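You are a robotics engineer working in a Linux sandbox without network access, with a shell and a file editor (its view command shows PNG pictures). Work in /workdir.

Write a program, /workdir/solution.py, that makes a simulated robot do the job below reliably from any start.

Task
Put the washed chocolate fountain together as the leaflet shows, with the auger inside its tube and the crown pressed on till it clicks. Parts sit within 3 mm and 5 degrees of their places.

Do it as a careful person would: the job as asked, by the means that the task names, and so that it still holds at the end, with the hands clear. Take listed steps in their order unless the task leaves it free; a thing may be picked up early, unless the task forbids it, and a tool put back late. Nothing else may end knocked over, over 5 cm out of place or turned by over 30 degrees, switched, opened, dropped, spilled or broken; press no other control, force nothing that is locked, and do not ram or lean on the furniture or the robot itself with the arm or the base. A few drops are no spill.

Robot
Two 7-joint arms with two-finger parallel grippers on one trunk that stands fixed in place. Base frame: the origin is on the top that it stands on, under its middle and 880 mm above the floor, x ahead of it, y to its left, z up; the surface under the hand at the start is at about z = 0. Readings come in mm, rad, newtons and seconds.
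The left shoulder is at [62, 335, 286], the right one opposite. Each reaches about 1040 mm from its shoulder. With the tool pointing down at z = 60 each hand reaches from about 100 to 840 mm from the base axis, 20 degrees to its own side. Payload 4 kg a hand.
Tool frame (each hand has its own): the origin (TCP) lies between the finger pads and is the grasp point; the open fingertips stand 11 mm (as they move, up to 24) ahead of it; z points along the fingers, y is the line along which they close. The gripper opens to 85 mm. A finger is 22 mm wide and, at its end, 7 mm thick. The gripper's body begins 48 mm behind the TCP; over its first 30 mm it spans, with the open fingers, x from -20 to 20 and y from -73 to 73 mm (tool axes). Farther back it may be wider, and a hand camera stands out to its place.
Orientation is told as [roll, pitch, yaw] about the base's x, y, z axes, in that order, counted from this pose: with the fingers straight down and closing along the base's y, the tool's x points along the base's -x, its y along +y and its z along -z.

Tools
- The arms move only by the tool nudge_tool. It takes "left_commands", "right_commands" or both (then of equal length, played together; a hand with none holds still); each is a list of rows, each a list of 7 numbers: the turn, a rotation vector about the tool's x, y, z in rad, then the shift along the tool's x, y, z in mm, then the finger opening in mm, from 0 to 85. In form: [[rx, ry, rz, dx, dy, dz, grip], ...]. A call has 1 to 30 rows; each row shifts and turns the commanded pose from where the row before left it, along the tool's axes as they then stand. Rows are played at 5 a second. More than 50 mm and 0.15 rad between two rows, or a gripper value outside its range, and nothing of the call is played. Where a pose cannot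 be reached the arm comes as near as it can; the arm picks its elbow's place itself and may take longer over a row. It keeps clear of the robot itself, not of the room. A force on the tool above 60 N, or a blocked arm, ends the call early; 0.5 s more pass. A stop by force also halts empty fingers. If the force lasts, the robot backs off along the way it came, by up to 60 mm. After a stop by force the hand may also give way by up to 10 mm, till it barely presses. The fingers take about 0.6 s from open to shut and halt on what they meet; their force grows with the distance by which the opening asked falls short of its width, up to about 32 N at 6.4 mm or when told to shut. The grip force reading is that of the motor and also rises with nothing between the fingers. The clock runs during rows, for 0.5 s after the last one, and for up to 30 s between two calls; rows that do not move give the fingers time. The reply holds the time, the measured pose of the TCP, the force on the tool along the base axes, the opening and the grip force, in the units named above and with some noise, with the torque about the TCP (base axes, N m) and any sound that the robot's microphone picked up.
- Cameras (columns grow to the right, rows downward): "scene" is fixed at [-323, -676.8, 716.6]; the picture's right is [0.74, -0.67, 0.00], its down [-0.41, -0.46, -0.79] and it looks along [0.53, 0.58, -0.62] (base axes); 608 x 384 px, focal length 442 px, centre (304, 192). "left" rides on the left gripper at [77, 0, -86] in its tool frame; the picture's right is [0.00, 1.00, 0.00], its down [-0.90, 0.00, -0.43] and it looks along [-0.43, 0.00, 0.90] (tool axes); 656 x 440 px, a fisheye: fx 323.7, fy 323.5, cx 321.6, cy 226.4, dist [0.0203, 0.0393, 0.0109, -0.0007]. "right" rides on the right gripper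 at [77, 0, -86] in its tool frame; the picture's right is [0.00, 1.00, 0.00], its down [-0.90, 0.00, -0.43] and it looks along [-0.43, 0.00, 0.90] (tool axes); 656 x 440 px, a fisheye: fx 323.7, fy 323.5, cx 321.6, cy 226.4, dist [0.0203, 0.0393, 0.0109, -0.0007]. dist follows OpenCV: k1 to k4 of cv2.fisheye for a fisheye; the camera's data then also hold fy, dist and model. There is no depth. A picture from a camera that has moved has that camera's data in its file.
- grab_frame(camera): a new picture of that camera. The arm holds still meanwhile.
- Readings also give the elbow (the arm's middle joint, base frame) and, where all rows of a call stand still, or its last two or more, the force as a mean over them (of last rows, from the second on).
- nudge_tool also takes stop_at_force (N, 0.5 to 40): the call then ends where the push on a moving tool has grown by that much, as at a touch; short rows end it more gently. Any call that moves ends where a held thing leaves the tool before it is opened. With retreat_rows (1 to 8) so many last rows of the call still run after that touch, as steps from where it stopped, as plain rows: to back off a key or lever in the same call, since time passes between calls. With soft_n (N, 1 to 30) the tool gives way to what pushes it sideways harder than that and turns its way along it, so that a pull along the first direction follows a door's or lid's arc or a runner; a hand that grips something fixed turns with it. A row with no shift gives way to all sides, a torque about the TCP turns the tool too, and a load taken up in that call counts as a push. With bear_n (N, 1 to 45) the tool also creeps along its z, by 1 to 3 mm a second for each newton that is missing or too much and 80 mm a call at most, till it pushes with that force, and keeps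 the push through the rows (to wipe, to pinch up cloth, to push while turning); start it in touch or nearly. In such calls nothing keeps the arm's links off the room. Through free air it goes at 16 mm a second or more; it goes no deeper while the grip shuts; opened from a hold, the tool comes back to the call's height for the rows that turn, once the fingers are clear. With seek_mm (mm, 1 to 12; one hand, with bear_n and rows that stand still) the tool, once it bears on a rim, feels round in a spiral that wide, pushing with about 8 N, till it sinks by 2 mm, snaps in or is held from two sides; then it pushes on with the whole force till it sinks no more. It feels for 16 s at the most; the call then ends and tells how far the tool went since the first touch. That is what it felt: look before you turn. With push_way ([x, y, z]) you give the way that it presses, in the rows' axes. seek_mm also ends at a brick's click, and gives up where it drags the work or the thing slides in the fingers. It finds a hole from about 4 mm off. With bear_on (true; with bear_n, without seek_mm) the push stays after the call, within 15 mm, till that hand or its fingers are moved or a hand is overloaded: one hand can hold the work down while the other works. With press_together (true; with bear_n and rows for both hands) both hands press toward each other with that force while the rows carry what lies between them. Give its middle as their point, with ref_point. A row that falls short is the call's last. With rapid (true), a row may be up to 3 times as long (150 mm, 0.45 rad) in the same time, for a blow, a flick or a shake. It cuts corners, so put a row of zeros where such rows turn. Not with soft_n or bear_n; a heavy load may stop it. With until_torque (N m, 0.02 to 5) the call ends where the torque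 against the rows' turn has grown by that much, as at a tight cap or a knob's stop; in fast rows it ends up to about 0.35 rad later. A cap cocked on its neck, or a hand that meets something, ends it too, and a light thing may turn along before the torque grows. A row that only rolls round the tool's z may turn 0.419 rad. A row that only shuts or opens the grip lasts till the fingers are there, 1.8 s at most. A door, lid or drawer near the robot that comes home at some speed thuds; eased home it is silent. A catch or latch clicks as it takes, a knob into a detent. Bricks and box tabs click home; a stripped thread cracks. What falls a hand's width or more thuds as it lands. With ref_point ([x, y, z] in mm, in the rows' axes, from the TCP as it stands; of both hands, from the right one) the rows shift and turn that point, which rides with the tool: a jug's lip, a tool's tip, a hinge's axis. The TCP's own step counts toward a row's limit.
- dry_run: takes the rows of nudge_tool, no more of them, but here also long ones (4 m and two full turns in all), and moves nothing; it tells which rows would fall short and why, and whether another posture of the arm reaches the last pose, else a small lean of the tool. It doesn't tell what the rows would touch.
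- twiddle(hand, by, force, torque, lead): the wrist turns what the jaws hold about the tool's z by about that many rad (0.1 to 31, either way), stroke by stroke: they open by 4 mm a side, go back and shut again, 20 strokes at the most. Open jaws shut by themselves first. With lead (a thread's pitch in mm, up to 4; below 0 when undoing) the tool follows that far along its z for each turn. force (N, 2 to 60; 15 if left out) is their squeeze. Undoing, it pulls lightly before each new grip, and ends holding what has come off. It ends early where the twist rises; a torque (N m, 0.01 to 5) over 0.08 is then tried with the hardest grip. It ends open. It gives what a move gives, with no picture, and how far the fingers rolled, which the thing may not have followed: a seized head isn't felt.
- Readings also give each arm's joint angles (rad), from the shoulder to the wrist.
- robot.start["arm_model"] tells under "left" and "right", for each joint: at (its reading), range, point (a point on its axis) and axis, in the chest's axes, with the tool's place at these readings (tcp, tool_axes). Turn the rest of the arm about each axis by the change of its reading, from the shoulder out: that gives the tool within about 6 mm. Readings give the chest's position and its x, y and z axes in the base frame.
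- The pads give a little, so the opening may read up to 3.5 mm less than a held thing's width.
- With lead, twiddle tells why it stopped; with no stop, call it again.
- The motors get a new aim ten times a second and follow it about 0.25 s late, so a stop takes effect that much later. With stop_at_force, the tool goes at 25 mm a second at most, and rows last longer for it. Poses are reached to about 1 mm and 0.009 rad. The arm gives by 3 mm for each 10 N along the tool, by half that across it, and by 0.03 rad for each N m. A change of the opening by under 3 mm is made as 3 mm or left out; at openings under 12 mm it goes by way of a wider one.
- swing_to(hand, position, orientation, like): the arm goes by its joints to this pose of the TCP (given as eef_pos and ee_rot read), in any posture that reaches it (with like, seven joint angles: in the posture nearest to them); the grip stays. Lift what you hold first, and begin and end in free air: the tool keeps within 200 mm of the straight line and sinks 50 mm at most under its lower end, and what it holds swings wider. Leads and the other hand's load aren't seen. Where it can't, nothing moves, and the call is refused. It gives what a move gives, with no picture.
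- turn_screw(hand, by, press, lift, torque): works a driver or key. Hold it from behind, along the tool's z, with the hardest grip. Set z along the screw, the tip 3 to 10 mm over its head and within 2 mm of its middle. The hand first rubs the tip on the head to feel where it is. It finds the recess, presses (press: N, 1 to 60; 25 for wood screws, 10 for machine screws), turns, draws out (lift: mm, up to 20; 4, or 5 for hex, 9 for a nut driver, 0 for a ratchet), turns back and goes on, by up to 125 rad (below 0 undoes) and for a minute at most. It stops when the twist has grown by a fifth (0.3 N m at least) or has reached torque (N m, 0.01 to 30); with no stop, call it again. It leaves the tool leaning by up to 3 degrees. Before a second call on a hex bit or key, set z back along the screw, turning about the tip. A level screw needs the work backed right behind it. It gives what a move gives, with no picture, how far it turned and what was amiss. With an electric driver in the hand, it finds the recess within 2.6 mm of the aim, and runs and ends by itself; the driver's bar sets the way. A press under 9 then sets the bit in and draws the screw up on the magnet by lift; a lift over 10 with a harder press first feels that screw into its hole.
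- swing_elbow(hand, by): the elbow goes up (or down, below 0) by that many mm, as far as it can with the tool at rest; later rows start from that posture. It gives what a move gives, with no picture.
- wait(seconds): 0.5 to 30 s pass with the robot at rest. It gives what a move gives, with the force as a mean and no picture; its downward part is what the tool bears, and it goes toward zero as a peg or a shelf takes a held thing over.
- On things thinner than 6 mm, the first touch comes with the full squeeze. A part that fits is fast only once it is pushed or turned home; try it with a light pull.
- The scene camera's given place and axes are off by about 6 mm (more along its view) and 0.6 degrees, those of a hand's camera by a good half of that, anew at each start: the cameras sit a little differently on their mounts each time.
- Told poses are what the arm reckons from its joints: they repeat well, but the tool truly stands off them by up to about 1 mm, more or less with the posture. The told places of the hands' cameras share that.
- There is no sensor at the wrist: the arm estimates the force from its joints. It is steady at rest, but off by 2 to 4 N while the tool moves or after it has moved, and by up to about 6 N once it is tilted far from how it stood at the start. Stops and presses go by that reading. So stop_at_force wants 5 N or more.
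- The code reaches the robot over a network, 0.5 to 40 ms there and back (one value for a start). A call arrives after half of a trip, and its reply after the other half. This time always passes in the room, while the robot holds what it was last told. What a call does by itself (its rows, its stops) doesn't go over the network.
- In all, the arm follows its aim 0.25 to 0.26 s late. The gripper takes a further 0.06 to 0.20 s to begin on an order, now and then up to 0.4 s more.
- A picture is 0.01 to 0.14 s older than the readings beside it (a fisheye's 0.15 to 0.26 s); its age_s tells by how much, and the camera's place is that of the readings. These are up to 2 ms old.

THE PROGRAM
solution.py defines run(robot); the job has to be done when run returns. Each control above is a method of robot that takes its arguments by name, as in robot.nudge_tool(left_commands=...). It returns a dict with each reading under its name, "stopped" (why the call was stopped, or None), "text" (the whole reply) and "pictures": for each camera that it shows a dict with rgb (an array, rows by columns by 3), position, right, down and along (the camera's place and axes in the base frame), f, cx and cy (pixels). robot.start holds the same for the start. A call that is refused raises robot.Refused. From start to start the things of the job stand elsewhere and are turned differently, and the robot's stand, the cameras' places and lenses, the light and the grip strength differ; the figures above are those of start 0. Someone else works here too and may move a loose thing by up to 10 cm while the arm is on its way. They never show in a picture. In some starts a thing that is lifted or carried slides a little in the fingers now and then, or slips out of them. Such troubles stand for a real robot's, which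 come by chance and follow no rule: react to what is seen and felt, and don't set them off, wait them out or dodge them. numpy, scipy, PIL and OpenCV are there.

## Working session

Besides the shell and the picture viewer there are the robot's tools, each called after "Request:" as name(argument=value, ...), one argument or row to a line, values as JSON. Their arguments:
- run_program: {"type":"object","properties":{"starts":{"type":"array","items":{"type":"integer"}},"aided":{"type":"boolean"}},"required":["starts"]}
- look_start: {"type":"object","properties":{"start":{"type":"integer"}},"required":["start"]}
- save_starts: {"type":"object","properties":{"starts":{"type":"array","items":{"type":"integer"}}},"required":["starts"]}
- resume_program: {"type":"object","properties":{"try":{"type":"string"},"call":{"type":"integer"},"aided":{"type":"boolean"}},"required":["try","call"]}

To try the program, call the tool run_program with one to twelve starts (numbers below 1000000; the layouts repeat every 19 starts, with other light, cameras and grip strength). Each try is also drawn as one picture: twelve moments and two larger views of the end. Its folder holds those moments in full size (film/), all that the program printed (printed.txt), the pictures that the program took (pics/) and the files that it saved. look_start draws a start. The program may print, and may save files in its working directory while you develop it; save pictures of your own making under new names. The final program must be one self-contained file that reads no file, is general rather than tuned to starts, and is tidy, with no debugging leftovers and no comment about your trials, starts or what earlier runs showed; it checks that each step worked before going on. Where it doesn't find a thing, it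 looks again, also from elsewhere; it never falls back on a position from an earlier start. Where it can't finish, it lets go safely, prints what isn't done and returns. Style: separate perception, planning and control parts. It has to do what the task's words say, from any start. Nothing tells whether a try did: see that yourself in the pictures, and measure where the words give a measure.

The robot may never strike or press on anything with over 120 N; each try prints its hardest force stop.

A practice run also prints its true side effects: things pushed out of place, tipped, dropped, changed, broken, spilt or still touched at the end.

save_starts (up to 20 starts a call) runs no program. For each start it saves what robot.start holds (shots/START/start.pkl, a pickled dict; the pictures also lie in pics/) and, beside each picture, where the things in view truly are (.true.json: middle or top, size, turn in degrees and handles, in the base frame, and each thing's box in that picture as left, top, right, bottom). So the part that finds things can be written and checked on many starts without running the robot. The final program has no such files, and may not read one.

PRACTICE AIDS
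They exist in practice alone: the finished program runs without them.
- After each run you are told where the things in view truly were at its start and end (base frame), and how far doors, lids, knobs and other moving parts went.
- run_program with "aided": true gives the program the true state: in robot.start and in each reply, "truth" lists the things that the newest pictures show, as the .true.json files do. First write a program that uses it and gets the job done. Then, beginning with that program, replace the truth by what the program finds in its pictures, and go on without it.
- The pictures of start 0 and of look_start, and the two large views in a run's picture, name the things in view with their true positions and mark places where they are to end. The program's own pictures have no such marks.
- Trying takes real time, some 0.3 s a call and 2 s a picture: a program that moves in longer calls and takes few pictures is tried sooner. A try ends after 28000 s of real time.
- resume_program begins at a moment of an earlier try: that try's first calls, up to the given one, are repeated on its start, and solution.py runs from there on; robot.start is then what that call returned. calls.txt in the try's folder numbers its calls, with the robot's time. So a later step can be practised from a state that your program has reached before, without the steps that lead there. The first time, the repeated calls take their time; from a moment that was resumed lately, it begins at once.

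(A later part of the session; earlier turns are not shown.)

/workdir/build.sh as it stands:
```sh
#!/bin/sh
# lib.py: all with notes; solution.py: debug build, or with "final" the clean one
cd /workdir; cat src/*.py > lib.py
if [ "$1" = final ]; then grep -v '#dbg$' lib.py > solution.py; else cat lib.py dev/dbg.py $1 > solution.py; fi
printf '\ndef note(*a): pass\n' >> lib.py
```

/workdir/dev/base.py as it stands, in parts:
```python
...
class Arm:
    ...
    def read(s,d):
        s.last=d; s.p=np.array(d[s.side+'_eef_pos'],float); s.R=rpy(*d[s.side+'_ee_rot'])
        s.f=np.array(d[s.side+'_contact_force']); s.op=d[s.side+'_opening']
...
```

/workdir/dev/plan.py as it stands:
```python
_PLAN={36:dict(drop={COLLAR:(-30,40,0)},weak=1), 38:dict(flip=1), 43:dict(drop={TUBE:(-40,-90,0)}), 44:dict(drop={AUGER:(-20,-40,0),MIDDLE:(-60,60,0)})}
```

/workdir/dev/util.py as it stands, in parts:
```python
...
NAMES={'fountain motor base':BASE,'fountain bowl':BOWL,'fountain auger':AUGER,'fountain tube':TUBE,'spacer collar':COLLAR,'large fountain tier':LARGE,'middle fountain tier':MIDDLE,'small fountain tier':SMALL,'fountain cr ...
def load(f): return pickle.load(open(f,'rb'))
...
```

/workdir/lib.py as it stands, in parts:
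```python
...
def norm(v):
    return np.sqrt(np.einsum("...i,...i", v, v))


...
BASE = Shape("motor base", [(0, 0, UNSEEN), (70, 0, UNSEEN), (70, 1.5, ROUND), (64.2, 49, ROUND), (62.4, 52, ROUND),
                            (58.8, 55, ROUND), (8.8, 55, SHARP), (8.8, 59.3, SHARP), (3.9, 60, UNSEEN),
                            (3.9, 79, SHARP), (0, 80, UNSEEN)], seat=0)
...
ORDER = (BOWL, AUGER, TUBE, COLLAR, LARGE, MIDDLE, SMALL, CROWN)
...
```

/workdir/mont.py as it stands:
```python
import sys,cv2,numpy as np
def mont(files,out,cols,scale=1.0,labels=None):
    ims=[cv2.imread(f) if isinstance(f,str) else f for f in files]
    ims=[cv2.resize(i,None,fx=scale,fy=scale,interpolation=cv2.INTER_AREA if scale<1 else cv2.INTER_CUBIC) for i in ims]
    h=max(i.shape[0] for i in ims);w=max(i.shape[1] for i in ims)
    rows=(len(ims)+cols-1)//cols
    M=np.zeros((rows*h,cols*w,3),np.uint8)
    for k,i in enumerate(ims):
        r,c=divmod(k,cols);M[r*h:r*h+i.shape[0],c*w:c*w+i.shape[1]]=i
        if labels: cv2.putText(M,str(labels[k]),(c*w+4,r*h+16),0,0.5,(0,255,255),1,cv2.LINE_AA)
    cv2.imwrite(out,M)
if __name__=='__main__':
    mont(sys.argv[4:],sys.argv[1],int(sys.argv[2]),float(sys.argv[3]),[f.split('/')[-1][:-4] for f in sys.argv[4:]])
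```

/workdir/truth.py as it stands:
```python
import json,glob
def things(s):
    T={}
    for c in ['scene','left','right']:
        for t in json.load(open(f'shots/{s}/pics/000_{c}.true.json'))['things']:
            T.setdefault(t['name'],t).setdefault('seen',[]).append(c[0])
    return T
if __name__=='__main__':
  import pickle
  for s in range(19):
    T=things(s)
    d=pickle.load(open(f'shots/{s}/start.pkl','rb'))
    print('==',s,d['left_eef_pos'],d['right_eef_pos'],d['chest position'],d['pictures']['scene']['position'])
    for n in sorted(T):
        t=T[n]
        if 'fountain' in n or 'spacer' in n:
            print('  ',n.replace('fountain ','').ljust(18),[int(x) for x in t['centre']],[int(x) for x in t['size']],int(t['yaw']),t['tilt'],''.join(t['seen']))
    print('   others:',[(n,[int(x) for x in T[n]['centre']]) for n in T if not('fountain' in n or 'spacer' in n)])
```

View /workdir/v/a.png

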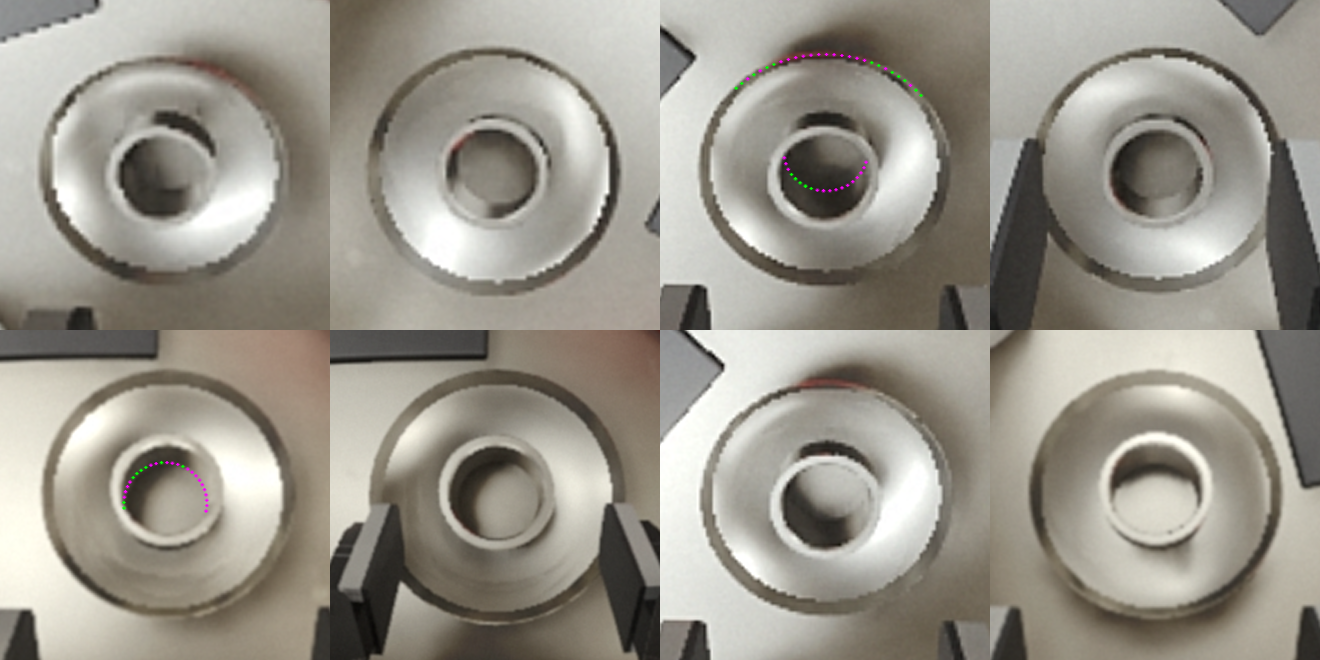

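```bash
cd /workdir; echo "_PLAN={38:dict(flip=1), 42:dict(flip=1)}" > dev/plan.py; ./build.sh dev/fakes.py
```

```text
(no output)
```

Request:
run_program(
  starts=[38,42,65,66,67,68,69,70],
  aided=true,
)

```text
start 38: the program ran to its end; ended at 1269 s after 788 calls; force stops 0; side effects: none; picture: runs/027_start38/film.png
truly, at the start (base frame, mm): fountain motor base middle [290.0, 26.0, 40.0], turned -8.0 degrees; fountain bowl middle [300.0, -199.0, 16.0], turned -119.0 degrees; fountain auger middle [324.0, -397.0, 76.0], turned -84.0 degrees; fountain tube middle [202.0, -474.0, 16.0], turned -66.0 degrees; spacer collar middle [264.0, 431.0, 18.0], turned -95.0 degrees; large fountain tier middle [397.0, 379.0, 23.0], turned -90.0 degrees; middle fountain tier middle [397.0, 191.0, 23.0], turned 177.0 degrees; small fountain tier middle [249.0, 311.0, 23.0], turned 143.0 degrees; fountain crown middle [289.0, 200.0, 20.0], turned -90.0 degrees; fountain peg board middle [368.0, -392.0, 14.0], turned -84.0 degrees; beaker middle [450.0, -560.0, 55.0], turned -90.0 degrees; small shallow steel pan middle [560.0, -400.0, 33.0], turned -90.0 degrees; spray bottle trigger middle [633.0, -594.0, 225.0], turned to -0.0 degrees (shut 0.0, open 20.0); fountain tier board middle [355.0, 305.0, 4.0], turned -90.0 degrees; spray bottle middle [620.0, -560.0, 135.0], turned 110.0 degrees; highball glass middle [480.0, -690.0, 73.0], turned -90.0 degrees
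truly, at the end (base frame, mm): fountain motor base middle [290.0, 26.0, 40.0], turned -8.0 degrees; fountain bowl middle [290.0, 27.0, 71.0], turned -146.0 degrees; fountain auger middle [289.0, 27.0, 127.0], turned -29.0 degrees; fountain tube middle [290.0, 27.0, 130.0], turned -16.0 degrees; spacer collar middle [290.0, 28.0, 89.0], turned -143.0 degrees; large fountain tier middle [290.0, 28.0, 114.0], turned -165.0 degrees; middle fountain tier middle [290.0, 27.0, 144.0], turned 152.0 degrees; small fountain tier middle [291.0, 27.0, 174.0], turned 16.0 degrees; fountain crown middle [290.0, 27.0, 203.0], turned -113.0 degrees; hardness meter middle [247.0, -673.0, 9.0], turned -93.0 degrees; hardness meter power button middle [243.0, -754.0, 22.0], slid to -0.0 (shut 0.0, open 4.0); probe thermometer middle [327.0, -673.0, 9.0], turned -86.0 degrees; probe thermometer power button middle [332.0, -754.0, 22.0], slid to -0.0 (shut 0.0, open 4.0); beaker middle [450.0, -560.0, 55.0], turned -90.0 degrees; highball glass middle [480.0, -690.0, 73.0], turned -90.0 degrees; fountain peg board middle [368.0, -392.0, 14.0], turned -84.0 degrees
truly, parts that move: spray bottle trigger turns from 0 (shut) to 20 (open) degrees: -0 at the start, -0 to -0 on the way, -0 at the end; hardness meter power button slides from 0 (shut) to 4 (open) mm: -0 at the start, -0 to -0 on the way, -0 at the end; probe thermometer power button slides from 0 (shut) to 4 (open) mm: -0 at the start, -0 to -0 on the way, -0 at the end; fork drawer slides from 0 (shut) to 368 (open) mm: 0 at the start, 0 to 0 on the way, 0 at the end; spoon drawer slides from 0 (shut) to 368 (open) mm: 0 at the start, 0 to 0 on the way, 0 at the end
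Trouble: the left hand was stopped: stopped in row 2 (left hand): the held thing left the tool; the commanded pose is now the measured one
Trouble: the tube is not where it was
The fountain is put together.

start 42: the program ran to its end; ended at 1326 s after 808 calls; force stops 0; side effects: none; picture: runs/027_start42/film.png
truly, at the start (base frame, mm): fountain motor base middle [294.0, 76.0, 40.0], turned 170.0 degrees; fountain bowl middle [205.0, -153.0, 16.0], turned 40.0 degrees; fountain auger middle [247.0, -350.0, 76.0], turned -107.0 degrees; fountain tube middle [276.0, -518.0, 16.0], turned 161.0 degrees; spacer collar middle [228.0, 490.0, 17.0], turned -107.0 degrees; large fountain tier middle [337.0, 415.0, 23.0], turned -90.0 degrees; middle fountain tier middle [329.0, 293.0, 23.0], turned -4.0 degrees; small fountain tier middle [180.0, 343.0, 22.0], turned -124.0 degrees; fountain crown middle [193.0, 226.0, 20.0], turned -164.0 degrees; beaker middle [400.0, -510.0, 55.0], turned -90.0 degrees; highball glass middle [430.0, -640.0, 73.0], turned -90.0 degrees; probe thermometer middle [284.0, -624.0, 9.0], turned -94.0 degrees; probe thermometer power button middle [278.0, -705.0, 22.0], slid to -0.0 (shut 0.0, open 4.0); hardness meter middle [202.0, -625.0, 9.0], turned -89.0 degrees; hardness meter power button middle [203.0, -707.0, 22.0], slid to -0.0 (shut 0.0, open 4.0); fountain peg board middle [290.0, -363.0, 14.0], turned -107.0 degrees
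truly, at the end (base frame, mm): fountain motor base middle [294.0, 76.0, 40.0], turned 170.0 degrees; fountain bowl middle [294.0, 77.0, 71.0], turned 118.0 degrees; fountain auger middle [294.0, 77.0, 127.0], turned 13.0 degrees; fountain tube middle [294.0, 77.0, 130.0], turned -60.0 degrees; large fountain tier middle [294.0, 78.0, 114.0], turned -180.0 degrees; middle fountain tier middle [294.0, 77.0, 144.0], turned -38.0 degrees; small fountain tier middle [295.0, 77.0, 174.0], turned 135.0 degrees; fountain crown middle [294.0, 77.0, 203.0], turned -136.0 degrees; hardness meter power button middle [203.0, -707.0, 22.0], slid to -0.0 (shut 0.0, open 4.0); hardness meter middle [202.0, -625.0, 9.0], turned -89.0 degrees; probe thermometer power button middle [278.0, -705.0, 22.0], slid to -0.0 (shut 0.0, open 4.0); probe thermometer middle [284.0, -624.0, 9.0], turned -95.0 degrees; highball glass middle [430.0, -640.0, 73.0], turned -90.0 degrees; beaker middle [400.0, -510.0, 55.0], turned -90.0 degrees; fountain peg board middle [290.0, -363.0, 14.0], turned -107.0 degrees; wiping cloth middle [231.0, -871.0, 1.0], its own corners [[166.0, -756.0, 1.0], [162.0, -976.0, 2.0], [174.0, -982.0, 3.0], [170.0, -762.0, 3.0]], 53% lying open
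truly, parts that move: probe thermometer power button slides from 0 (shut) to 4 (open) mm: -0 at the start, -0 to -0 on the way, -0 at the end; hardness meter power button slides from 0 (shut) to 4 (open) mm: -0 at the start, -0 to -0 on the way, -0 at the end; spray bottle trigger turns from 0 (shut) to 20 (open) degrees: -0 at the start, -0 to -0 on the way, -0 at the end; spoon drawer slides from 0 (shut) to 368 (open) mm: 0 at the start, 0 to 0 on the way, 0 at the end; fork drawer slides from 0 (shut) to 368 (open) mm: 0 at the start, 0 to 0 on the way, 0 at the end; test kit drawer slides from 0 (shut) to 368 (open) mm: 0 at the start, 0 to 0 on the way, 0 at the end
Trouble: the bowl is not where it was
Trouble: the tube is not where it was
Trouble: the crown is not where it was
Trouble: there is no place to put the tube down
Trouble: the small tier is not where it was
The fountain is put together.

start 65: the program ran to its end; ended at 611 s after 351 calls; force stops 0; side effects: none; picture: runs/027_start65/film.png
truly, at the start (base frame, mm): fountain motor base middle [292.0, 107.0, 40.0], turned -87.0 degrees; fountain bowl middle [346.0, -95.0, 16.0], turned 0.0 degrees; fountain auger middle [243.0, -353.0, 76.0], turned -61.0 degrees; fountain tube middle [366.0, -436.0, 16.0], turned 25.0 degrees; spacer collar middle [275.0, 450.0, 18.0], turned -147.0 degrees; large fountain tier middle [391.0, 518.0, 22.0], turned -77.0 degrees; middle fountain tier middle [391.0, 281.0, 23.0], turned -90.0 degrees; small fountain tier middle [271.0, 366.0, 23.0], turned -90.0 degrees; fountain crown middle [271.0, 261.0, 20.0], turned -90.0 degrees; beaker middle [457.0, -478.0, 55.0], turned -63.0 degrees; highball glass middle [480.0, -590.0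, 73.0], turned -90.0 degrees; fountain peg board middle [282.0, -331.0, 14.0], turned -61.0 degrees; probe thermometer middle [327.0, -573.0, 9.0], turned -86.0 degrees; spray bottle middle [620.0, -460.0, 135.0], turned 110.0 degrees; hardness meter middle [247.0, -573.0, 9.0], turned -93.0 degrees; probe thermometer power button middle [332.0, -654.0, 22.0], slid to -0.0 (shut 0.0, open 4.0)
truly, at the end (base frame, mm): fountain motor base middle [292.0, 107.0, 40.0], turned -87.0 degrees; fountain bowl middle [292.0, 107.0, 71.0], turned 46.0 degrees; fountain auger middle [292.0, 107.0, 127.0], turned 56.0 degrees; fountain tube middle [292.0, 107.0, 130.0], turned 150.0 degrees; spacer collar middle [292.0, 107.0, 89.0], turned -14.0 degrees; large fountain tier middle [292.0, 108.0, 114.0], turned -53.0 degrees; middle fountain tier middle [292.0, 108.0, 144.0], turned -109.0 degrees; small fountain tier middle [292.0, 108.0, 174.0], turned 180.0 degrees; fountain crown middle [292.0, 107.0, 203.0], turned -106.0 degrees; hardness meter power button middle [243.0, -654.0, 22.0], slid to -0.0 (shut 0.0, open 4.0); hardness meter middle [247.0, -573.0, 9.0], turned -93.0 degrees; probe thermometer power button middle [332.0, -654.0, 22.0], slid to -0.0 (shut 0.0, open 4.0); probe thermometer middle [327.0, -573.0, 9.0], turned -86.0 degrees; highball glass middle [480.0, -590.0, 73.0], turned -90.0 degrees; wiping cloth middle [281.0, -821.0, 1.0], its own corners [[216.0, -706.0, 1.0], [212.0, -926.0, 2.0], [224.0, -932.0, 3.0], [220.0, -712.0, 3.0]], 53% lying open; beaker middle [457.0, -478.0, 55.0], turned -63.0 degrees
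truly, parts that move: probe thermometer power button slides from 0 (shut) to 4 (open) mm: -0 at the start, -0 to -0 on the way, -0 at the end; hardness meter power button slides from 0 (shut) to 4 (open) mm: -0 at the start, -0 to -0 on the way, -0 at the end; spray bottle trigger turns from 0 (shut) to 20 (open) degrees: -0 at the start, -0 to -0 on the way, -0 at the end; spoon drawer slides from 0 (shut) to 368 (open) mm: 0 at the start, 0 to 0 on the way, 0 at the end; fork drawer slides from 0 (shut) to 368 (open) mm: 0 at the start, 0 to 0 on the way, 0 at the end; test kit drawer slides from 0 (shut) to 368 (open) mm: 0 at the start, 0 to 0 on the way, 0 at the end
The fountain is put together.

start 66: the program ran to its end; ended at 459 s after 278 calls; force stops 0; side effects: none; picture: runs/027_start66/film.png
truly, at the start (base frame, mm): fountain motor base middle [262.0, 11.0, 40.0], turned -60.0 degrees; fountain bowl middle [247.0, -194.0, 16.0], turned 178.0 degrees; fountain auger middle [276.0, -404.0, 76.0], turned -66.0 degrees; fountain tube middle [381.0, -401.0, 79.0], turned 107.0 degrees; spacer collar middle [253.0, 423.0, 18.0], turned -112.0 degrees; large fountain tier middle [387.0, 363.0, 23.0], turned -87.0 degrees; middle fountain tier middle [396.0, 204.0, 23.0], turned -91.0 degrees; small fountain tier middle [256.0, 279.0, 23.0], turned -173.0 degrees; fountain crown middle [289.0, 178.0, 20.0], turned -87.0 degrees; beaker middle [450.0, -560.0, 55.0], turned -90.0 degrees; fountain peg board middle [317.0, -386.0, 14.0], turned -66.0 degrees; fountain tier board middle [349.0, 286.0, 4.0], turned -87.0 degrees; small shallow steel pan middle [560.0, -400.0, 33.0], turned -90.0 degrees; spray bottle middle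 [620.0, -560.0, 135.0], turned 110.0 degrees; highball glass middle [480.0, -690.0, 73.0], turned -90.0 degrees; chocolate fountain leaflet middle [580.0, 300.0, 133.0], turned -90.0 degrees
truly, at the end (base frame, mm): fountain motor base middle [262.0, 11.0, 40.0], turned -60.0 degrees; fountain bowl middle [262.0, 10.0, 71.0], turned -97.0 degrees; fountain auger middle [262.0, 10.0, 127.0], turned -62.0 degrees; fountain tube middle [263.0, 10.0, 130.0], turned 172.0 degrees; spacer collar middle [263.0, 9.0, 89.0], turned -8.0 degrees; large fountain tier middle [263.0, 10.0, 114.0], turned -165.0 degrees; middle fountain tier middle [264.0, 10.0, 144.0], turned -159.0 degrees; small fountain tier middle [264.0, 11.0, 174.0], turned 111.0 degrees; fountain crown middle [263.0, 10.0, 203.0], turned -133.0 degrees; hardness meter middle [247.0, -673.0, 9.0], turned -93.0 degrees; hardness meter power button middle [243.0, -754.0, 22.0], slid to -0.0 (shut 0.0, open 4.0); probe thermometer middle [327.0, -673.0, 9.0], turned -86.0 degrees; probe thermometer power button middle [332.0, -754.0, 22.0], slid to -0.0 (shut 0.0, open 4.0); beaker middle [450.0, -560.0, 55.0], turned -90.0 degrees; highball glass middle [480.0, -690.0, 73.0], turned -90.0 degrees; fountain peg board middle [317.0, -386.0, 14.0], turned -66.0 degrees
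truly, parts that move: hardness meter power button slides from 0 (shut) to 4 (open) mm: -0 at the start, -0 to -0 on the way, -0 at the end; probe thermometer power button slides from 0 (shut) to 4 (open) mm: -0 at the start, -0 to -0 on the way, -0 at the end; spray bottle trigger turns from 0 (shut) to 20 (open) degrees: -0 at the start, -0 to -0 on the way, -0 at the end; spoon drawer slides from 0 (shut) to 368 (open) mm: 0 at the start, 0 to 0 on the way, 0 at the end; fork drawer slides from 0 (shut) to 368 (open) mm: 0 at the start, 0 to 0 on the way, 0 at the end
Trouble: the bowl is not where it was
The fountain is put together.

start 67: the program ran to its end; ended at 454 s after 275 calls; force stops 0; side effects: none; picture: runs/027_start67/film.png
truly, at the start (base frame, mm): fountain motor base middle [282.0, 34.0, 40.0], turned -97.0 degrees; fountain bowl middle [321.0, -179.0, 16.0], turned 102.0 degrees; fountain auger middle [326.0, -449.0, 76.0], turned -80.0 degrees; fountain tube middle [394.0, -338.0, 71.0], turned -16.0 degrees; spacer collar middle [242.0, 436.0, 17.0], turned 27.0 degrees; large fountain tier middle [380.0, 371.0, 23.0], turned -87.0 degrees; middle fountain tier middle [402.0, 212.0, 23.0], turned -87.0 degrees; small fountain tier middle [277.0, 289.0, 23.0], turned -87.0 degrees; fountain crown middle [278.0, 163.0, 20.0], turned -114.0 degrees; fountain peg board middle [371.0, -441.0, 14.0], turned -80.0 degrees; beaker middle [450.0, -560.0, 55.0], turned -90.0 degrees; small shallow steel pan middle [560.0, -400.0, 33.0], turned -90.0 degrees; spray bottle middle [620.0, -560.0, 135.0], turned 110.0 degrees; highball glass middle [480.0, -690.0, 73.0], turned -90.0 degrees; fountain tier board middle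 [342.0, 293.0, 4.0], turned -87.0 degrees; probe thermometer middle [327.0, -673.0, 9.0], turned -86.0 degrees
truly, at the end (base frame, mm): fountain motor base middle [282.0, 34.0, 40.0], turned -97.0 degrees; fountain bowl middle [282.0, 34.0, 71.0], turned 154.0 degrees; fountain auger middle [282.0, 34.0, 127.0], turned -18.0 degrees; fountain tube middle [282.0, 35.0, 130.0], turned 22.0 degrees; spacer collar middle [282.0, 35.0, 89.0], turned -64.0 degrees; large fountain tier middle [282.0, 35.0, 114.0], turned -134.0 degrees; middle fountain tier middle [283.0, 35.0, 144.0], turned -102.0 degrees; small fountain tier middle [282.0, 35.0, 174.0], turned -149.0 degrees; fountain crown middle [282.0, 35.0, 203.0], turned -124.0 degrees; hardness meter middle [247.0, -673.0, 9.0], turned -93.0 degrees; hardness meter power button middle [243.0, -754.0, 22.0], slid to -0.0 (shut 0.0, open 4.0); probe thermometer middle [327.0, -673.0, 9.0], turned -86.0 degrees; probe thermometer power button middle [332.0, -754.0, 22.0], slid to -0.0 (shut 0.0, open 4.0); beaker middle [450.0, -560.0, 55.0], turned -90.0 degrees; highball glass middle [480.0, -690.0, 73.0], turned -90.0 degrees; fountain peg board middle [371.0, -441.0, 14.0], turned -80.0 degrees
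truly, parts that move: hardness meter power button slides from 0 (shut) to 4 (open) mm: -0 at the start, -0 to -0 on the way, -0 at the end; probe thermometer power button slides from 0 (shut) to 4 (open) mm: -0 at the start, -0 to -0 on the way, -0 at the end; spray bottle trigger turns from 0 (shut) to 20 (open) degrees: -0 at the start, -0 to -0 on the way, -0 at the end; fork drawer slides from 0 (shut) to 368 (open) mm: 0 at the start, 0 to 0 on the way, 0 at the end; spoon drawer slides from 0 (shut) to 368 (open) mm: 0 at the start, 0 to 0 on the way, 0 at the end
The fountain is put together.

start 68: the program ran to its end; ended at 480 s after 297 calls; force stops 0; side effects: none; picture: runs/027_start68/film.png
truly, at the start (base frame, mm): fountain motor base middle [289.0, 15.0, 40.0], turned -95.0 degrees; fountain bowl middle [278.0, -168.0, 16.0], turned 86.0 degrees; fountain auger middle [302.0, -410.0, 76.0], turned -76.0 degrees; fountain tube middle [363.0, -534.0, 16.0], turned 12.0 degrees; spacer collar middle [225.0, 380.0, 17.0], turned -4.0 degrees; large fountain tier middle [382.0, 374.0, 23.0], turned -88.0 degrees; middle fountain tier middle [372.0, 186.0, 23.0], turned 179.0 degrees; small fountain tier middle [278.0, 295.0, 23.0], turned -88.0 degrees; fountain crown middle [243.0, 186.0, 20.0], turned -34.0 degrees; fountain peg board middle [345.0, -399.0, 14.0], turned -76.0 degrees; beaker middle [450.0, -560.0, 55.0], turned -90.0 degrees; small shallow steel pan middle [560.0, -400.0, 33.0], turned -90.0 degrees; spray bottle trigger middle [633.0, -594.0, 225.0], turned to -0.0 degrees (shut 0.0, open 20.0); spray bottle middle [620.0, -560.0, 135.0], turned 110.0 degrees; fountain tier board middle [343.0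, 297.0, 4.0], turned -88.0 degrees; highball glass middle [480.0, -690.0, 73.0], turned -90.0 degrees
truly, at the end (base frame, mm): fountain motor base middle [289.0, 15.0, 40.0], turned -95.0 degrees; fountain bowl middle [289.0, 15.0, 71.0], turned 159.0 degrees; fountain auger middle [289.0, 15.0, 127.0], turned -64.0 degrees; fountain tube middle [289.0, 15.0, 130.0], turned -54.0 degrees; large fountain tier middle [289.0, 15.0, 114.0], turned -168.0 degrees; middle fountain tier middle [289.0, 15.0, 144.0], turned 158.0 degrees; small fountain tier middle [290.0, 14.0, 174.0], turned 157.0 degrees; fountain crown middle [289.0, 15.0, 203.0], turned -92.0 degrees; hardness meter middle [247.0, -673.0, 9.0], turned -93.0 degrees; hardness meter power button middle [243.0, -754.0, 22.0], slid to -0.0 (shut 0.0, open 4.0); probe thermometer middle [327.0, -673.0, 9.0], turned -86.0 degrees; probe thermometer power button middle [332.0, -754.0, 22.0], slid to -0.0 (shut 0.0, open 4.0); beaker middle [450.0, -560.0, 55.0], turned -90.0 degrees; highball glass middle [480.0, -690.0, 73.0], turned -90.0 degrees; fountain peg board middle [345.0, -399.0, 14.0], turned -76.0 degrees; spray bottle trigger middle [633.0, -594.0, 225.0], turned to -0.0 degrees (shut 0.0, open 20.0)
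truly, parts that move: spray bottle trigger turns from 0 (shut) to 20 (open) degrees: -0 at the start, -0 to -0 on the way, -0 at the end; hardness meter power button slides from 0 (shut) to 4 (open) mm: -0 at the start, -0 to -0 on the way, -0 at the end; probe thermometer power button slides from 0 (shut) to 4 (open) mm: -0 at the start, -0 to -0 on the way, -0 at the end; spoon drawer slides from 0 (shut) to 368 (open) mm: 0 at the start, 0 to 0 on the way, 0 at the end; fork drawer slides from 0 (shut) to 368 (open) mm: 0 at the start, 0 to 0 on the way, 0 at the end
The fountain is put together.

start 69: the program ran to its end; ended at 487 s after 312 calls; force stops 0; side effects: none; picture: runs/027_start69/film.png
truly, at the start (base frame, mm): fountain motor base middle [285.0, 17.0, 40.0], turned 97.0 degrees; fountain bowl middle [267.0, -180.0, 16.0], turned 77.0 degrees; fountain auger middle [273.0, -385.0, 76.0], turned -83.0 degrees; fountain tube middle [250.0, -229.0, 39.0], turned 18.0 degrees; spacer collar middle [258.0, 418.0, 18.0], turned -94.0 degrees; large fountain tier middle [388.0, 394.0, 23.0], turned -7.0 degrees; middle fountain tier middle [373.0, 214.0, 23.0], turned -94.0 degrees; small fountain tier middle [260.0, 307.0, 23.0], turned -94.0 degrees; fountain crown middle [261.0, 181.0, 20.0], turned 10.0 degrees; beaker middle [450.0, -560.0, 55.0], turned -90.0 degrees; fountain peg board middle [318.0, -380.0, 14.0], turned -83.0 degrees; fountain tier board middle [325.0, 302.0, 4.0], turned -94.0 degrees; small shallow steel pan middle [560.0, -400.0, 33.0], turned -90.0 degrees; spray bottle middle [620.0, -560.0, 135.0], turned 110.0 degrees; highball glass middle [480.0, -690.0, 73.0], turned -90.0 degrees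; chocolate fountain leaflet middle [580.0, 287.0, 133.0], turned -89.0 degrees
truly, at the end (base frame, mm): fountain motor base middle [285.0, 17.0, 40.0], turned 97.0 degrees; fountain bowl middle [286.0, 17.0, 71.0], turned 153.0 degrees; fountain auger middle [285.0, 17.0, 127.0], turned -97.0 degrees; fountain tube middle [285.0, 17.0, 130.0], turned -39.0 degrees; large fountain tier middle [285.0, 17.0, 114.0], turned -62.0 degrees; middle fountain tier middle [286.0, 17.0, 144.0], turned -120.0 degrees; small fountain tier middle [286.0, 17.0, 174.0], turned -170.0 degrees; fountain crown middle [285.0, 17.0, 203.0], turned -71.0 degrees; hardness meter middle [247.0, -673.0, 9.0], turned -93.0 degrees; hardness meter power button middle [243.0, -754.0, 22.0], slid to -0.0 (shut 0.0, open 4.0); probe thermometer middle [327.0, -673.0, 9.0], turned -86.0 degrees; probe thermometer power button middle [332.0, -754.0, 22.0], slid to -0.0 (shut 0.0, open 4.0); beaker middle [450.0, -560.0, 55.0], turned -90.0 degrees; highball glass middle [480.0, -690.0, 73.0], turned -90.0 degrees; fountain peg board middle [318.0, -380.0, 14.0], turned -83.0 degrees; wiping cloth middle [281.0, -921.0, 1.0], its own corners [[216.0, -806.0, 1.0], [212.0, -1026.0, 2.0], [224.0, -1032.0, 3.0], [220.0, -812.0, 3.0]], 53% lying open
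truly, parts that move: hardness meter power button slides from 0 (shut) to 4 (open) mm: -0 at the start, -0 to -0 on the way, -0 at the end; probe thermometer power button slides from 0 (shut) to 4 (open) mm: -0 at the start, -0 to -0 on the way, -0 at the end; spray bottle trigger turns from 0 (shut) to 20 (open) degrees: -0 at the start, -0 to -0 on the way, -0 at the end; spoon drawer slides from 0 (shut) to 368 (open) mm: 0 at the start, 0 to 0 on the way, 0 at the end; fork drawer slides from 0 (shut) to 368 (open) mm: 0 at the start, 0 to 0 on the way, 0 at the end
The fountain is put together.

start 70: the program ran to its end; ended at 445 s after 267 calls; force stops 0; side effects: none; picture: runs/027_start70/film.png
truly, at the start (base frame, mm): fountain motor base middle [176.0, 62.0, 40.0], turned -9.0 degrees; fountain bowl middle [238.0, -159.0, 16.0], turned 50.0 degrees; fountain auger middle [277.0, -349.0, 76.0], turned -89.0 degrees; fountain tube middle [336.0, -426.0, 71.0], turned 141.0 degrees; spacer collar middle [191.0, 460.0, 15.0], turned -11.0 degrees; large fountain tier middle [350.0, 448.0, 23.0], turned -5.0 degrees; middle fountain tier middle [349.0, 306.0, 23.0], turned -61.0 degrees; small fountain tier middle [213.0, 346.0, 23.0], turned -166.0 degrees; fountain crown middle [230.0, 218.0, 20.0], turned -92.0 degrees; beaker middle [400.0, -510.0, 55.0], turned -90.0 degrees; highball glass middle [430.0, -640.0, 73.0], turned -90.0 degrees; probe thermometer middle [277.0, -623.0, 9.0], turned -86.0 degrees; probe thermometer power button middle [282.0, -704.0, 22.0], slid to -0.0 (shut 0.0, open 4.0); hardness meter middle [197.0, -623.0, 9.0], turned -93.0 degrees; hardness meter power button middle [193.0, -704.0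, 22.0], slid to -0.0 (shut 0.0, open 4.0); fountain tier board middle [299.0, 321.0, 4.0], turned -92.0 degrees
truly, at the end (base frame, mm): fountain motor base middle [176.0, 62.0, 40.0], turned -9.0 degrees; fountain bowl middle [176.0, 63.0, 71.0], turned -135.0 degrees; fountain auger middle [176.0, 63.0, 127.0], turned 2.0 degrees; fountain tube middle [176.0, 64.0, 130.0], turned 163.0 degrees; large fountain tier middle [177.0, 64.0, 114.0], turned -78.0 degrees; middle fountain tier middle [177.0, 64.0, 144.0], turned -90.0 degrees; small fountain tier middle [177.0, 64.0, 174.0], turned 56.0 degrees; fountain crown middle [176.0, 64.0, 203.0], turned -157.0 degrees; hardness meter power button middle [193.0, -704.0, 22.0], slid to -0.0 (shut 0.0, open 4.0); hardness meter middle [197.0, -623.0, 9.0], turned -93.0 degrees; probe thermometer power button middle [282.0, -704.0, 22.0], slid to -0.0 (shut 0.0, open 4.0); probe thermometer middle [277.0, -623.0, 9.0], turned -86.0 degrees; highball glass middle [430.0, -640.0, 73.0], turned -90.0 degrees; beaker middle [400.0, -510.0, 55.0], turned -90.0 degrees; wiping cloth middle [231.0, -871.0, 1.0], its own corners [[166.0, -756.0, 1.0], [162.0, -976.0, 2.0], [174.0, -982.0, 3.0], [170.0, -762.0, 3.0]], 53% lying open; pint glass middle [550.0, -640.0, 75.0], turned -90.0 degrees
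truly, parts that move: probe thermometer power button slides from 0 (shut) to 4 (open) mm: -0 at the start, -0 to -0 on the way, -0 at the end; hardness meter power button slides from 0 (shut) to 4 (open) mm: -0 at the start, -0 to -0 on the way, -0 at the end; spray bottle trigger turns from 0 (shut) to 20 (open) degrees: -0 at the start, -0 to -0 on the way, -0 at the end; spoon drawer slides from 0 (shut) to 368 (open) mm: 0 at the start, 0 to 0 on the way, 0 at the end; fork drawer slides from 0 (shut) to 368 (open) mm: 0 at the start, 0 to 0 on the way, 0 at the end
The fountain is put together.
```

```bash
cd /workdir; for s in 38 42; do echo == $s; grep -nE "TROUBLE|MOVED|SET DOWN|pressed|left the tool|thud" runs/027_start$s/log.txt | cut -c1-150 | head -34; done; echo; grep -B7 -A4 "TROUBLE the left hand" runs/027_start38/log.txt | cut -c1-170
```

```text
== 38
130:238 SET DOWN <tub 0.00 [291.9,-210.6,71.0] t0.0 err[-1.1,-0.6,0.0] T180>
387:540 pressed 14.00 [0.3,-1.2,12.7] False
396:555 pressed 36.00 [-3.5,3.8,35.6] False
397:557   MOVED small fountain tier [291.0, 26.0, 174.0] [287.0, 29.0, 174.0] T 0 1
398:557   MOVED fountain crown [292.0, 25.0, 204.0] [285.0, 30.0, 204.0] T 2 0
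399:558   MOVED fountain crown [285.0, 30.0, 204.0] [289.0, 27.0, 202.0] T 0 0
400:558   ! ['stopped in row 2 (left hand): the held thing left the tool; the commanded pose is now the measured one']
401:558 TROUBLE the left hand was stopped: stopped in row 2 (left hand): the held thing left the tool; the commanded pose is now the measured one
408:569   MOVED fountain auger [290.0, 26.0, 127.0] [293.0, 22.0, 127.0] T 0 5
409:569   MOVED fountain tube [289.0, 27.0, 130.0] [294.0, 22.0, 131.0] T 180 174
410:569   MOVED large fountain tier [289.0, 27.0, 114.0] [293.0, 23.0, 115.0] T 0 3
411:569   MOVED middle fountain tier [289.0, 27.0, 144.0] [295.0, 21.0, 145.0] T 0 3
412:569   MOVED small fountain tier [289.0, 27.0, 174.0] [297.0, 19.0, 175.0] T 0 3
413:569   MOVED fountain crown [289.0, 27.0, 202.0] [300.0, 16.0, 203.0] T 0 6
414:569 pressed 36.00 [-1.1,4.2,30.3] False
415:570   ! ['stopped in row 2 (left hand): the held thing left the tool; the commanded pose is now the measured one']
416:571   MOVED fountain auger [293.0, 23.0, 128.0] [290.0, 26.0, 127.0] T 5 0
417:571   MOVED fountain tube [294.0, 22.0, 131.0] [291.0, 25.0, 130.0] T 174 180
418:571   MOVED large fountain tier [293.0, 23.0, 115.0] [290.0, 26.0, 114.0] T 3 0
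419:571   MOVED middle fountain tier [295.0, 21.0, 145.0] [290.0, 26.0, 144.0] T 3 0
420:571   MOVED small fountain tier [297.0, 19.0, 175.0] [290.0, 26.0, 174.0] T 3 0
421:571   MOVED fountain crown [300.0, 17.0, 203.0] [291.0, 25.0, 202.0] T 6 0
440:594 SET DOWN <cro 0.00 [288.9,201.1,19.4] t0.0 err[-1.1,0.1,-0.6]>
459:624 SET DOWN <sma 0.00 [247.8,310.7,22.9] t0.0 err[-1.2,-0.3,-0.1]>
480:668 SET DOWN <mid 0.00 [397.7,191.5,22.9] t0.0 err[0.7,0.5,-0.1]>
500:698 SET DOWN <lar 0.00 [396.0,380.3,22.9] t0.0 err[1.0,0.3,-0.1] T1>
521:746 SET DOWN <spa 0.00 [262.3,431.6,17.8] t0.0 err[-0.7,-0.4,-0.2]>
548:808 SET DOWN <tub 0.00 [334.9,-166.2,71.0] t0.0 err[-0.1,0.8,0.0] T180>
575:892 SET DOWN <tub 0.00 [214.7,-299.4,16.3] t90.0 err[-0.3,0.6,0.3] T90>
590:936 TROUBLE the tube is not where it was
623:998 SET DOWN <tub 0.00 [304.8,-209.7,71.0] t0.0 err[0.8,1.3,0.0] T1>
858:1258 pressed 14.00 [1.1,0.6,10.9] True
== 42
44:90   MOVED fountain bowl [205.0, -153.0, 16.0] [259.0, -169.0, 16.0] T 0 0
45:90   MOVED fountain bowl [259.0, -169.0, 16.0] [288.0, -177.0, 16.0] T 0 0
49:90 TROUBLE the bowl is not where it was
136:222 TROUBLE the tube is not where it was
171:313 SET DOWN <tub 0.00 [275.5,-240.4,71.0] t0.0 err[-1.5,-0.4,0.0] T180>
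405:607 pressed 14.00 [-1.5,-1.3,13.0] False
414:622   MOVED small fountain tier [293.0, 77.0, 174.0] [292.0, 82.0, 174.0] T 0 1
415:622   MOVED fountain crown [292.0, 76.0, 202.0] [292.0, 84.0, 205.0] T 0 5
416:622 pressed 36.00 [4.1,-5.4,32.9] False
417:623   ! ['stopped in row 2 (right hand): the held thing left the tool; the commanded pose is now the measured one']
424:635 pressed 36.00 [0.1,0.5,8.8] False
425:637   ! ['stopped in row 4 (right hand): the held thing left the tool; the commanded pose is now the measured one']
426:638   MOVED small fountain tier [291.0, 85.0, 175.0] [293.0, 81.0, 174.0] T 2 0
427:638   MOVED fountain crown [291.0, 88.0, 203.0] [292.0, 82.0, 203.0] T 5 2
432:642 TROUBLE the crown is not where it was
460:696 SET DOWN <cro 0.00 [194.7,226.8,19.4] t0.0 err[0.7,-0.2,-0.6]>
479:727 SET DOWN <sma 0.00 [181.9,342.0,22.9] t0.0 err[0.9,-1.0,-0.1]>
498:757 SET DOWN <mid 0.00 [328.1,293.6,22.9] t0.0 err[0.1,-1.4,-0.1]>
519:787 SET DOWN <lar 0.00 [336.6,415.0,22.9] t0.0 err[0.6,-2.0,-0.1]>
540:831 SET DOWN <spa 0.00 [229.3,490.6,17.8] t0.0 err[0.3,0.6,-1.2] T2>
567:882 SET DOWN <tub 0.00 [305.1,-120.4,71.0] t0.0 err[0.1,0.6,0.0] T180>
574:896 TROUBLE there is no place to put the tube down
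603:949 SET DOWN <tub 0.00 [169.4,-465.8,16.3] t90.0 err[0.4,1.2,0.3] T90>
630:1012 SET DOWN <tub 0.00 [289.5,-224.5,71.0] t0.0 err[-1.5,1.5,0.0]>
790:1202 TROUBLE the small tier is not where it was
876:1313 pressed 14.00 [-0.4,-0.9,13.2] True

551 ease [-0.1,-0.3,0.0] [0.0,-0.2,-0.0] False
553 feel [-0.0,-0.0,-14.0] -> [0.5,0.4,-9.5] F [0.2,-0.7,1.6] True
555 pressed 36.00 [-3.5,3.8,35.6] False
557   MOVED small fountain tier [291.0, 26.0, 174.0] [287.0, 29.0, 174.0] T 0 1
557   MOVED fountain crown [292.0, 25.0, 204.0] [285.0, 30.0, 204.0] T 2 0
558   MOVED fountain crown [285.0, 30.0, 204.0] [289.0, 27.0, 202.0] T 0 0
558   ! ['stopped in row 2 (left hand): the held thing left the tool; the commanded pose is now the measured one']
558 TROUBLE the left hand was stopped: stopped in row 2 (left hand): the held thing left the tool; the commanded pose is now the measured one
560   travel left #0 0.04 rad 1.2s tcp [294.0,33.5,281.0] q [1.7,0.3,0.9,1.7,-0.0,1.2,-1.7] qerr 0.16
560   shot 66 left wall 645
560 marker <bow 0.62 [289.4,27.2,71.1] t0.0 err[-0.6,1.2,0.1]> [-0.4,-0.1,-0.0]
560 guide <cro 0.49 [288.7,27.4,202.6] t0.1 err[-0.3,0.4,0.6]> [-0.1,0.3,0.2]
```

```bash
cd /workdir; export OMP_NUM_THREADS=1; cat > dev/t33.py <<'E'
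from util import *
W=[]
for run in sorted(glob.glob('runs/02[0-7]*')):
    fs=sorted(glob.glob(run+'/shot*.pkl'))
    if not fs or 'put together' not in open(run+'/printed.txt').read(): continue
    T={}
    for f in fs[-14:]:
        for t in load(f).get('truth') or ():
            if t['name'] in NAMES: T[NAMES[t['name']]]=t
    if BASE not in T: continue
    b=np.array(T[BASE]['centre'][:2])
    W.append([norm(np.array(T[s]['centre'][:2])-b) if s in T else np.nan for s in ORDER]+[max(T[s]['tilt'] for s in ORDER if s in T)])
W=np.array(W); W[W>30]=np.nan; print(len(W)); print([s.name for s in ORDER]); print(np.nanmean(W,0)); print(np.nanmax(W,0)); print((W>2.3).sum(0))
E
python3 dev/t33.py
```

```text
33
['bowl', 'auger', 'tube', 'spacer collar', 'large tier', 'middle tier', 'small tier', 'crown']
[0.69 0.35 0.88 1.02 1.03 1.1  1.18 0.99 0.47]
[ 1.41  2.83  5.    2.24  2.83  5.    6.4   7.81 15.  ]
[0 1 1 0 1 1 1 1 1]
```

```bash
cd /workdir; export OMP_NUM_THREADS=1; sed -i 's/^    W.append(\(.*\))$/    W.append(\1)\n    if np.nanmax(W[-1])>2.3: print(run,np.round(W[-1],1),T[BASE]["centre"])/' dev/t33.py; python3 dev/t33.py | head -3
```

```text
runs/021_start29 [  1.    0.    1.    1.    2.2   1.4   1.4   1.  180. ] [282.0, 34.0, 40.0]
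runs/024_start36 [ 1.4  2.8  5.  41.6  2.8  5.   6.4  7.8 15. ] [335.0, 2.0, 40.0]
33
```

```bash
cd /workdir; grep -nE "T180|T17[0-9]|TROUBLE" runs/021_start29/log.txt | cut -c1-150 | awk 'NR<=8'; grep -l "<spa.* T1[0-9][0-9]>" runs/02*/log.txt; cat runs/021_start29/printed.txt
```

```text
225:377 TROUBLE the spacer collar did not go onto its place
289:460 TROUBLE the spacer collar did not go onto its place
306:507 TROUBLE the spacer collar is not where it was
344:578 load <spa 0.63 [222.1,70.1,228.9] t1.4 err[1.1,-0.9,-0.1] T177> change [-0.0,-1.7,-0.3] [0.8,0.3,1.4]
348:581 load <spa 0.62 [282.3,33.1,224.7] t0.3 err[0.3,-0.9,0.7] T179> change [0.3,0.3,-0.2] [0.2,-0.0,0.3]
355:597 ON SITE <spa 0.55 [282.2,34.1,89.3] t0.4 err[1.2,-0.9,0.3] T180> [0.1,0.8,0.5] True
446:716 TROUBLE the small tier slipped out of the left hand
503:799 TROUBLE the crown is not where it was
runs/021_start29/log.txt
Trouble: the spacer collar did not go onto its place
Trouble: the spacer collar did not go onto its place
Trouble: the spacer collar is not where it was
Trouble: the small tier slipped out of the left hand
Trouble: the crown is not where it was
The fountain is put together.
```

```bash
cd /workdir; ./build.sh final; cmp solution.py dev/solution_026.py && echo same
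```

```text
same
```

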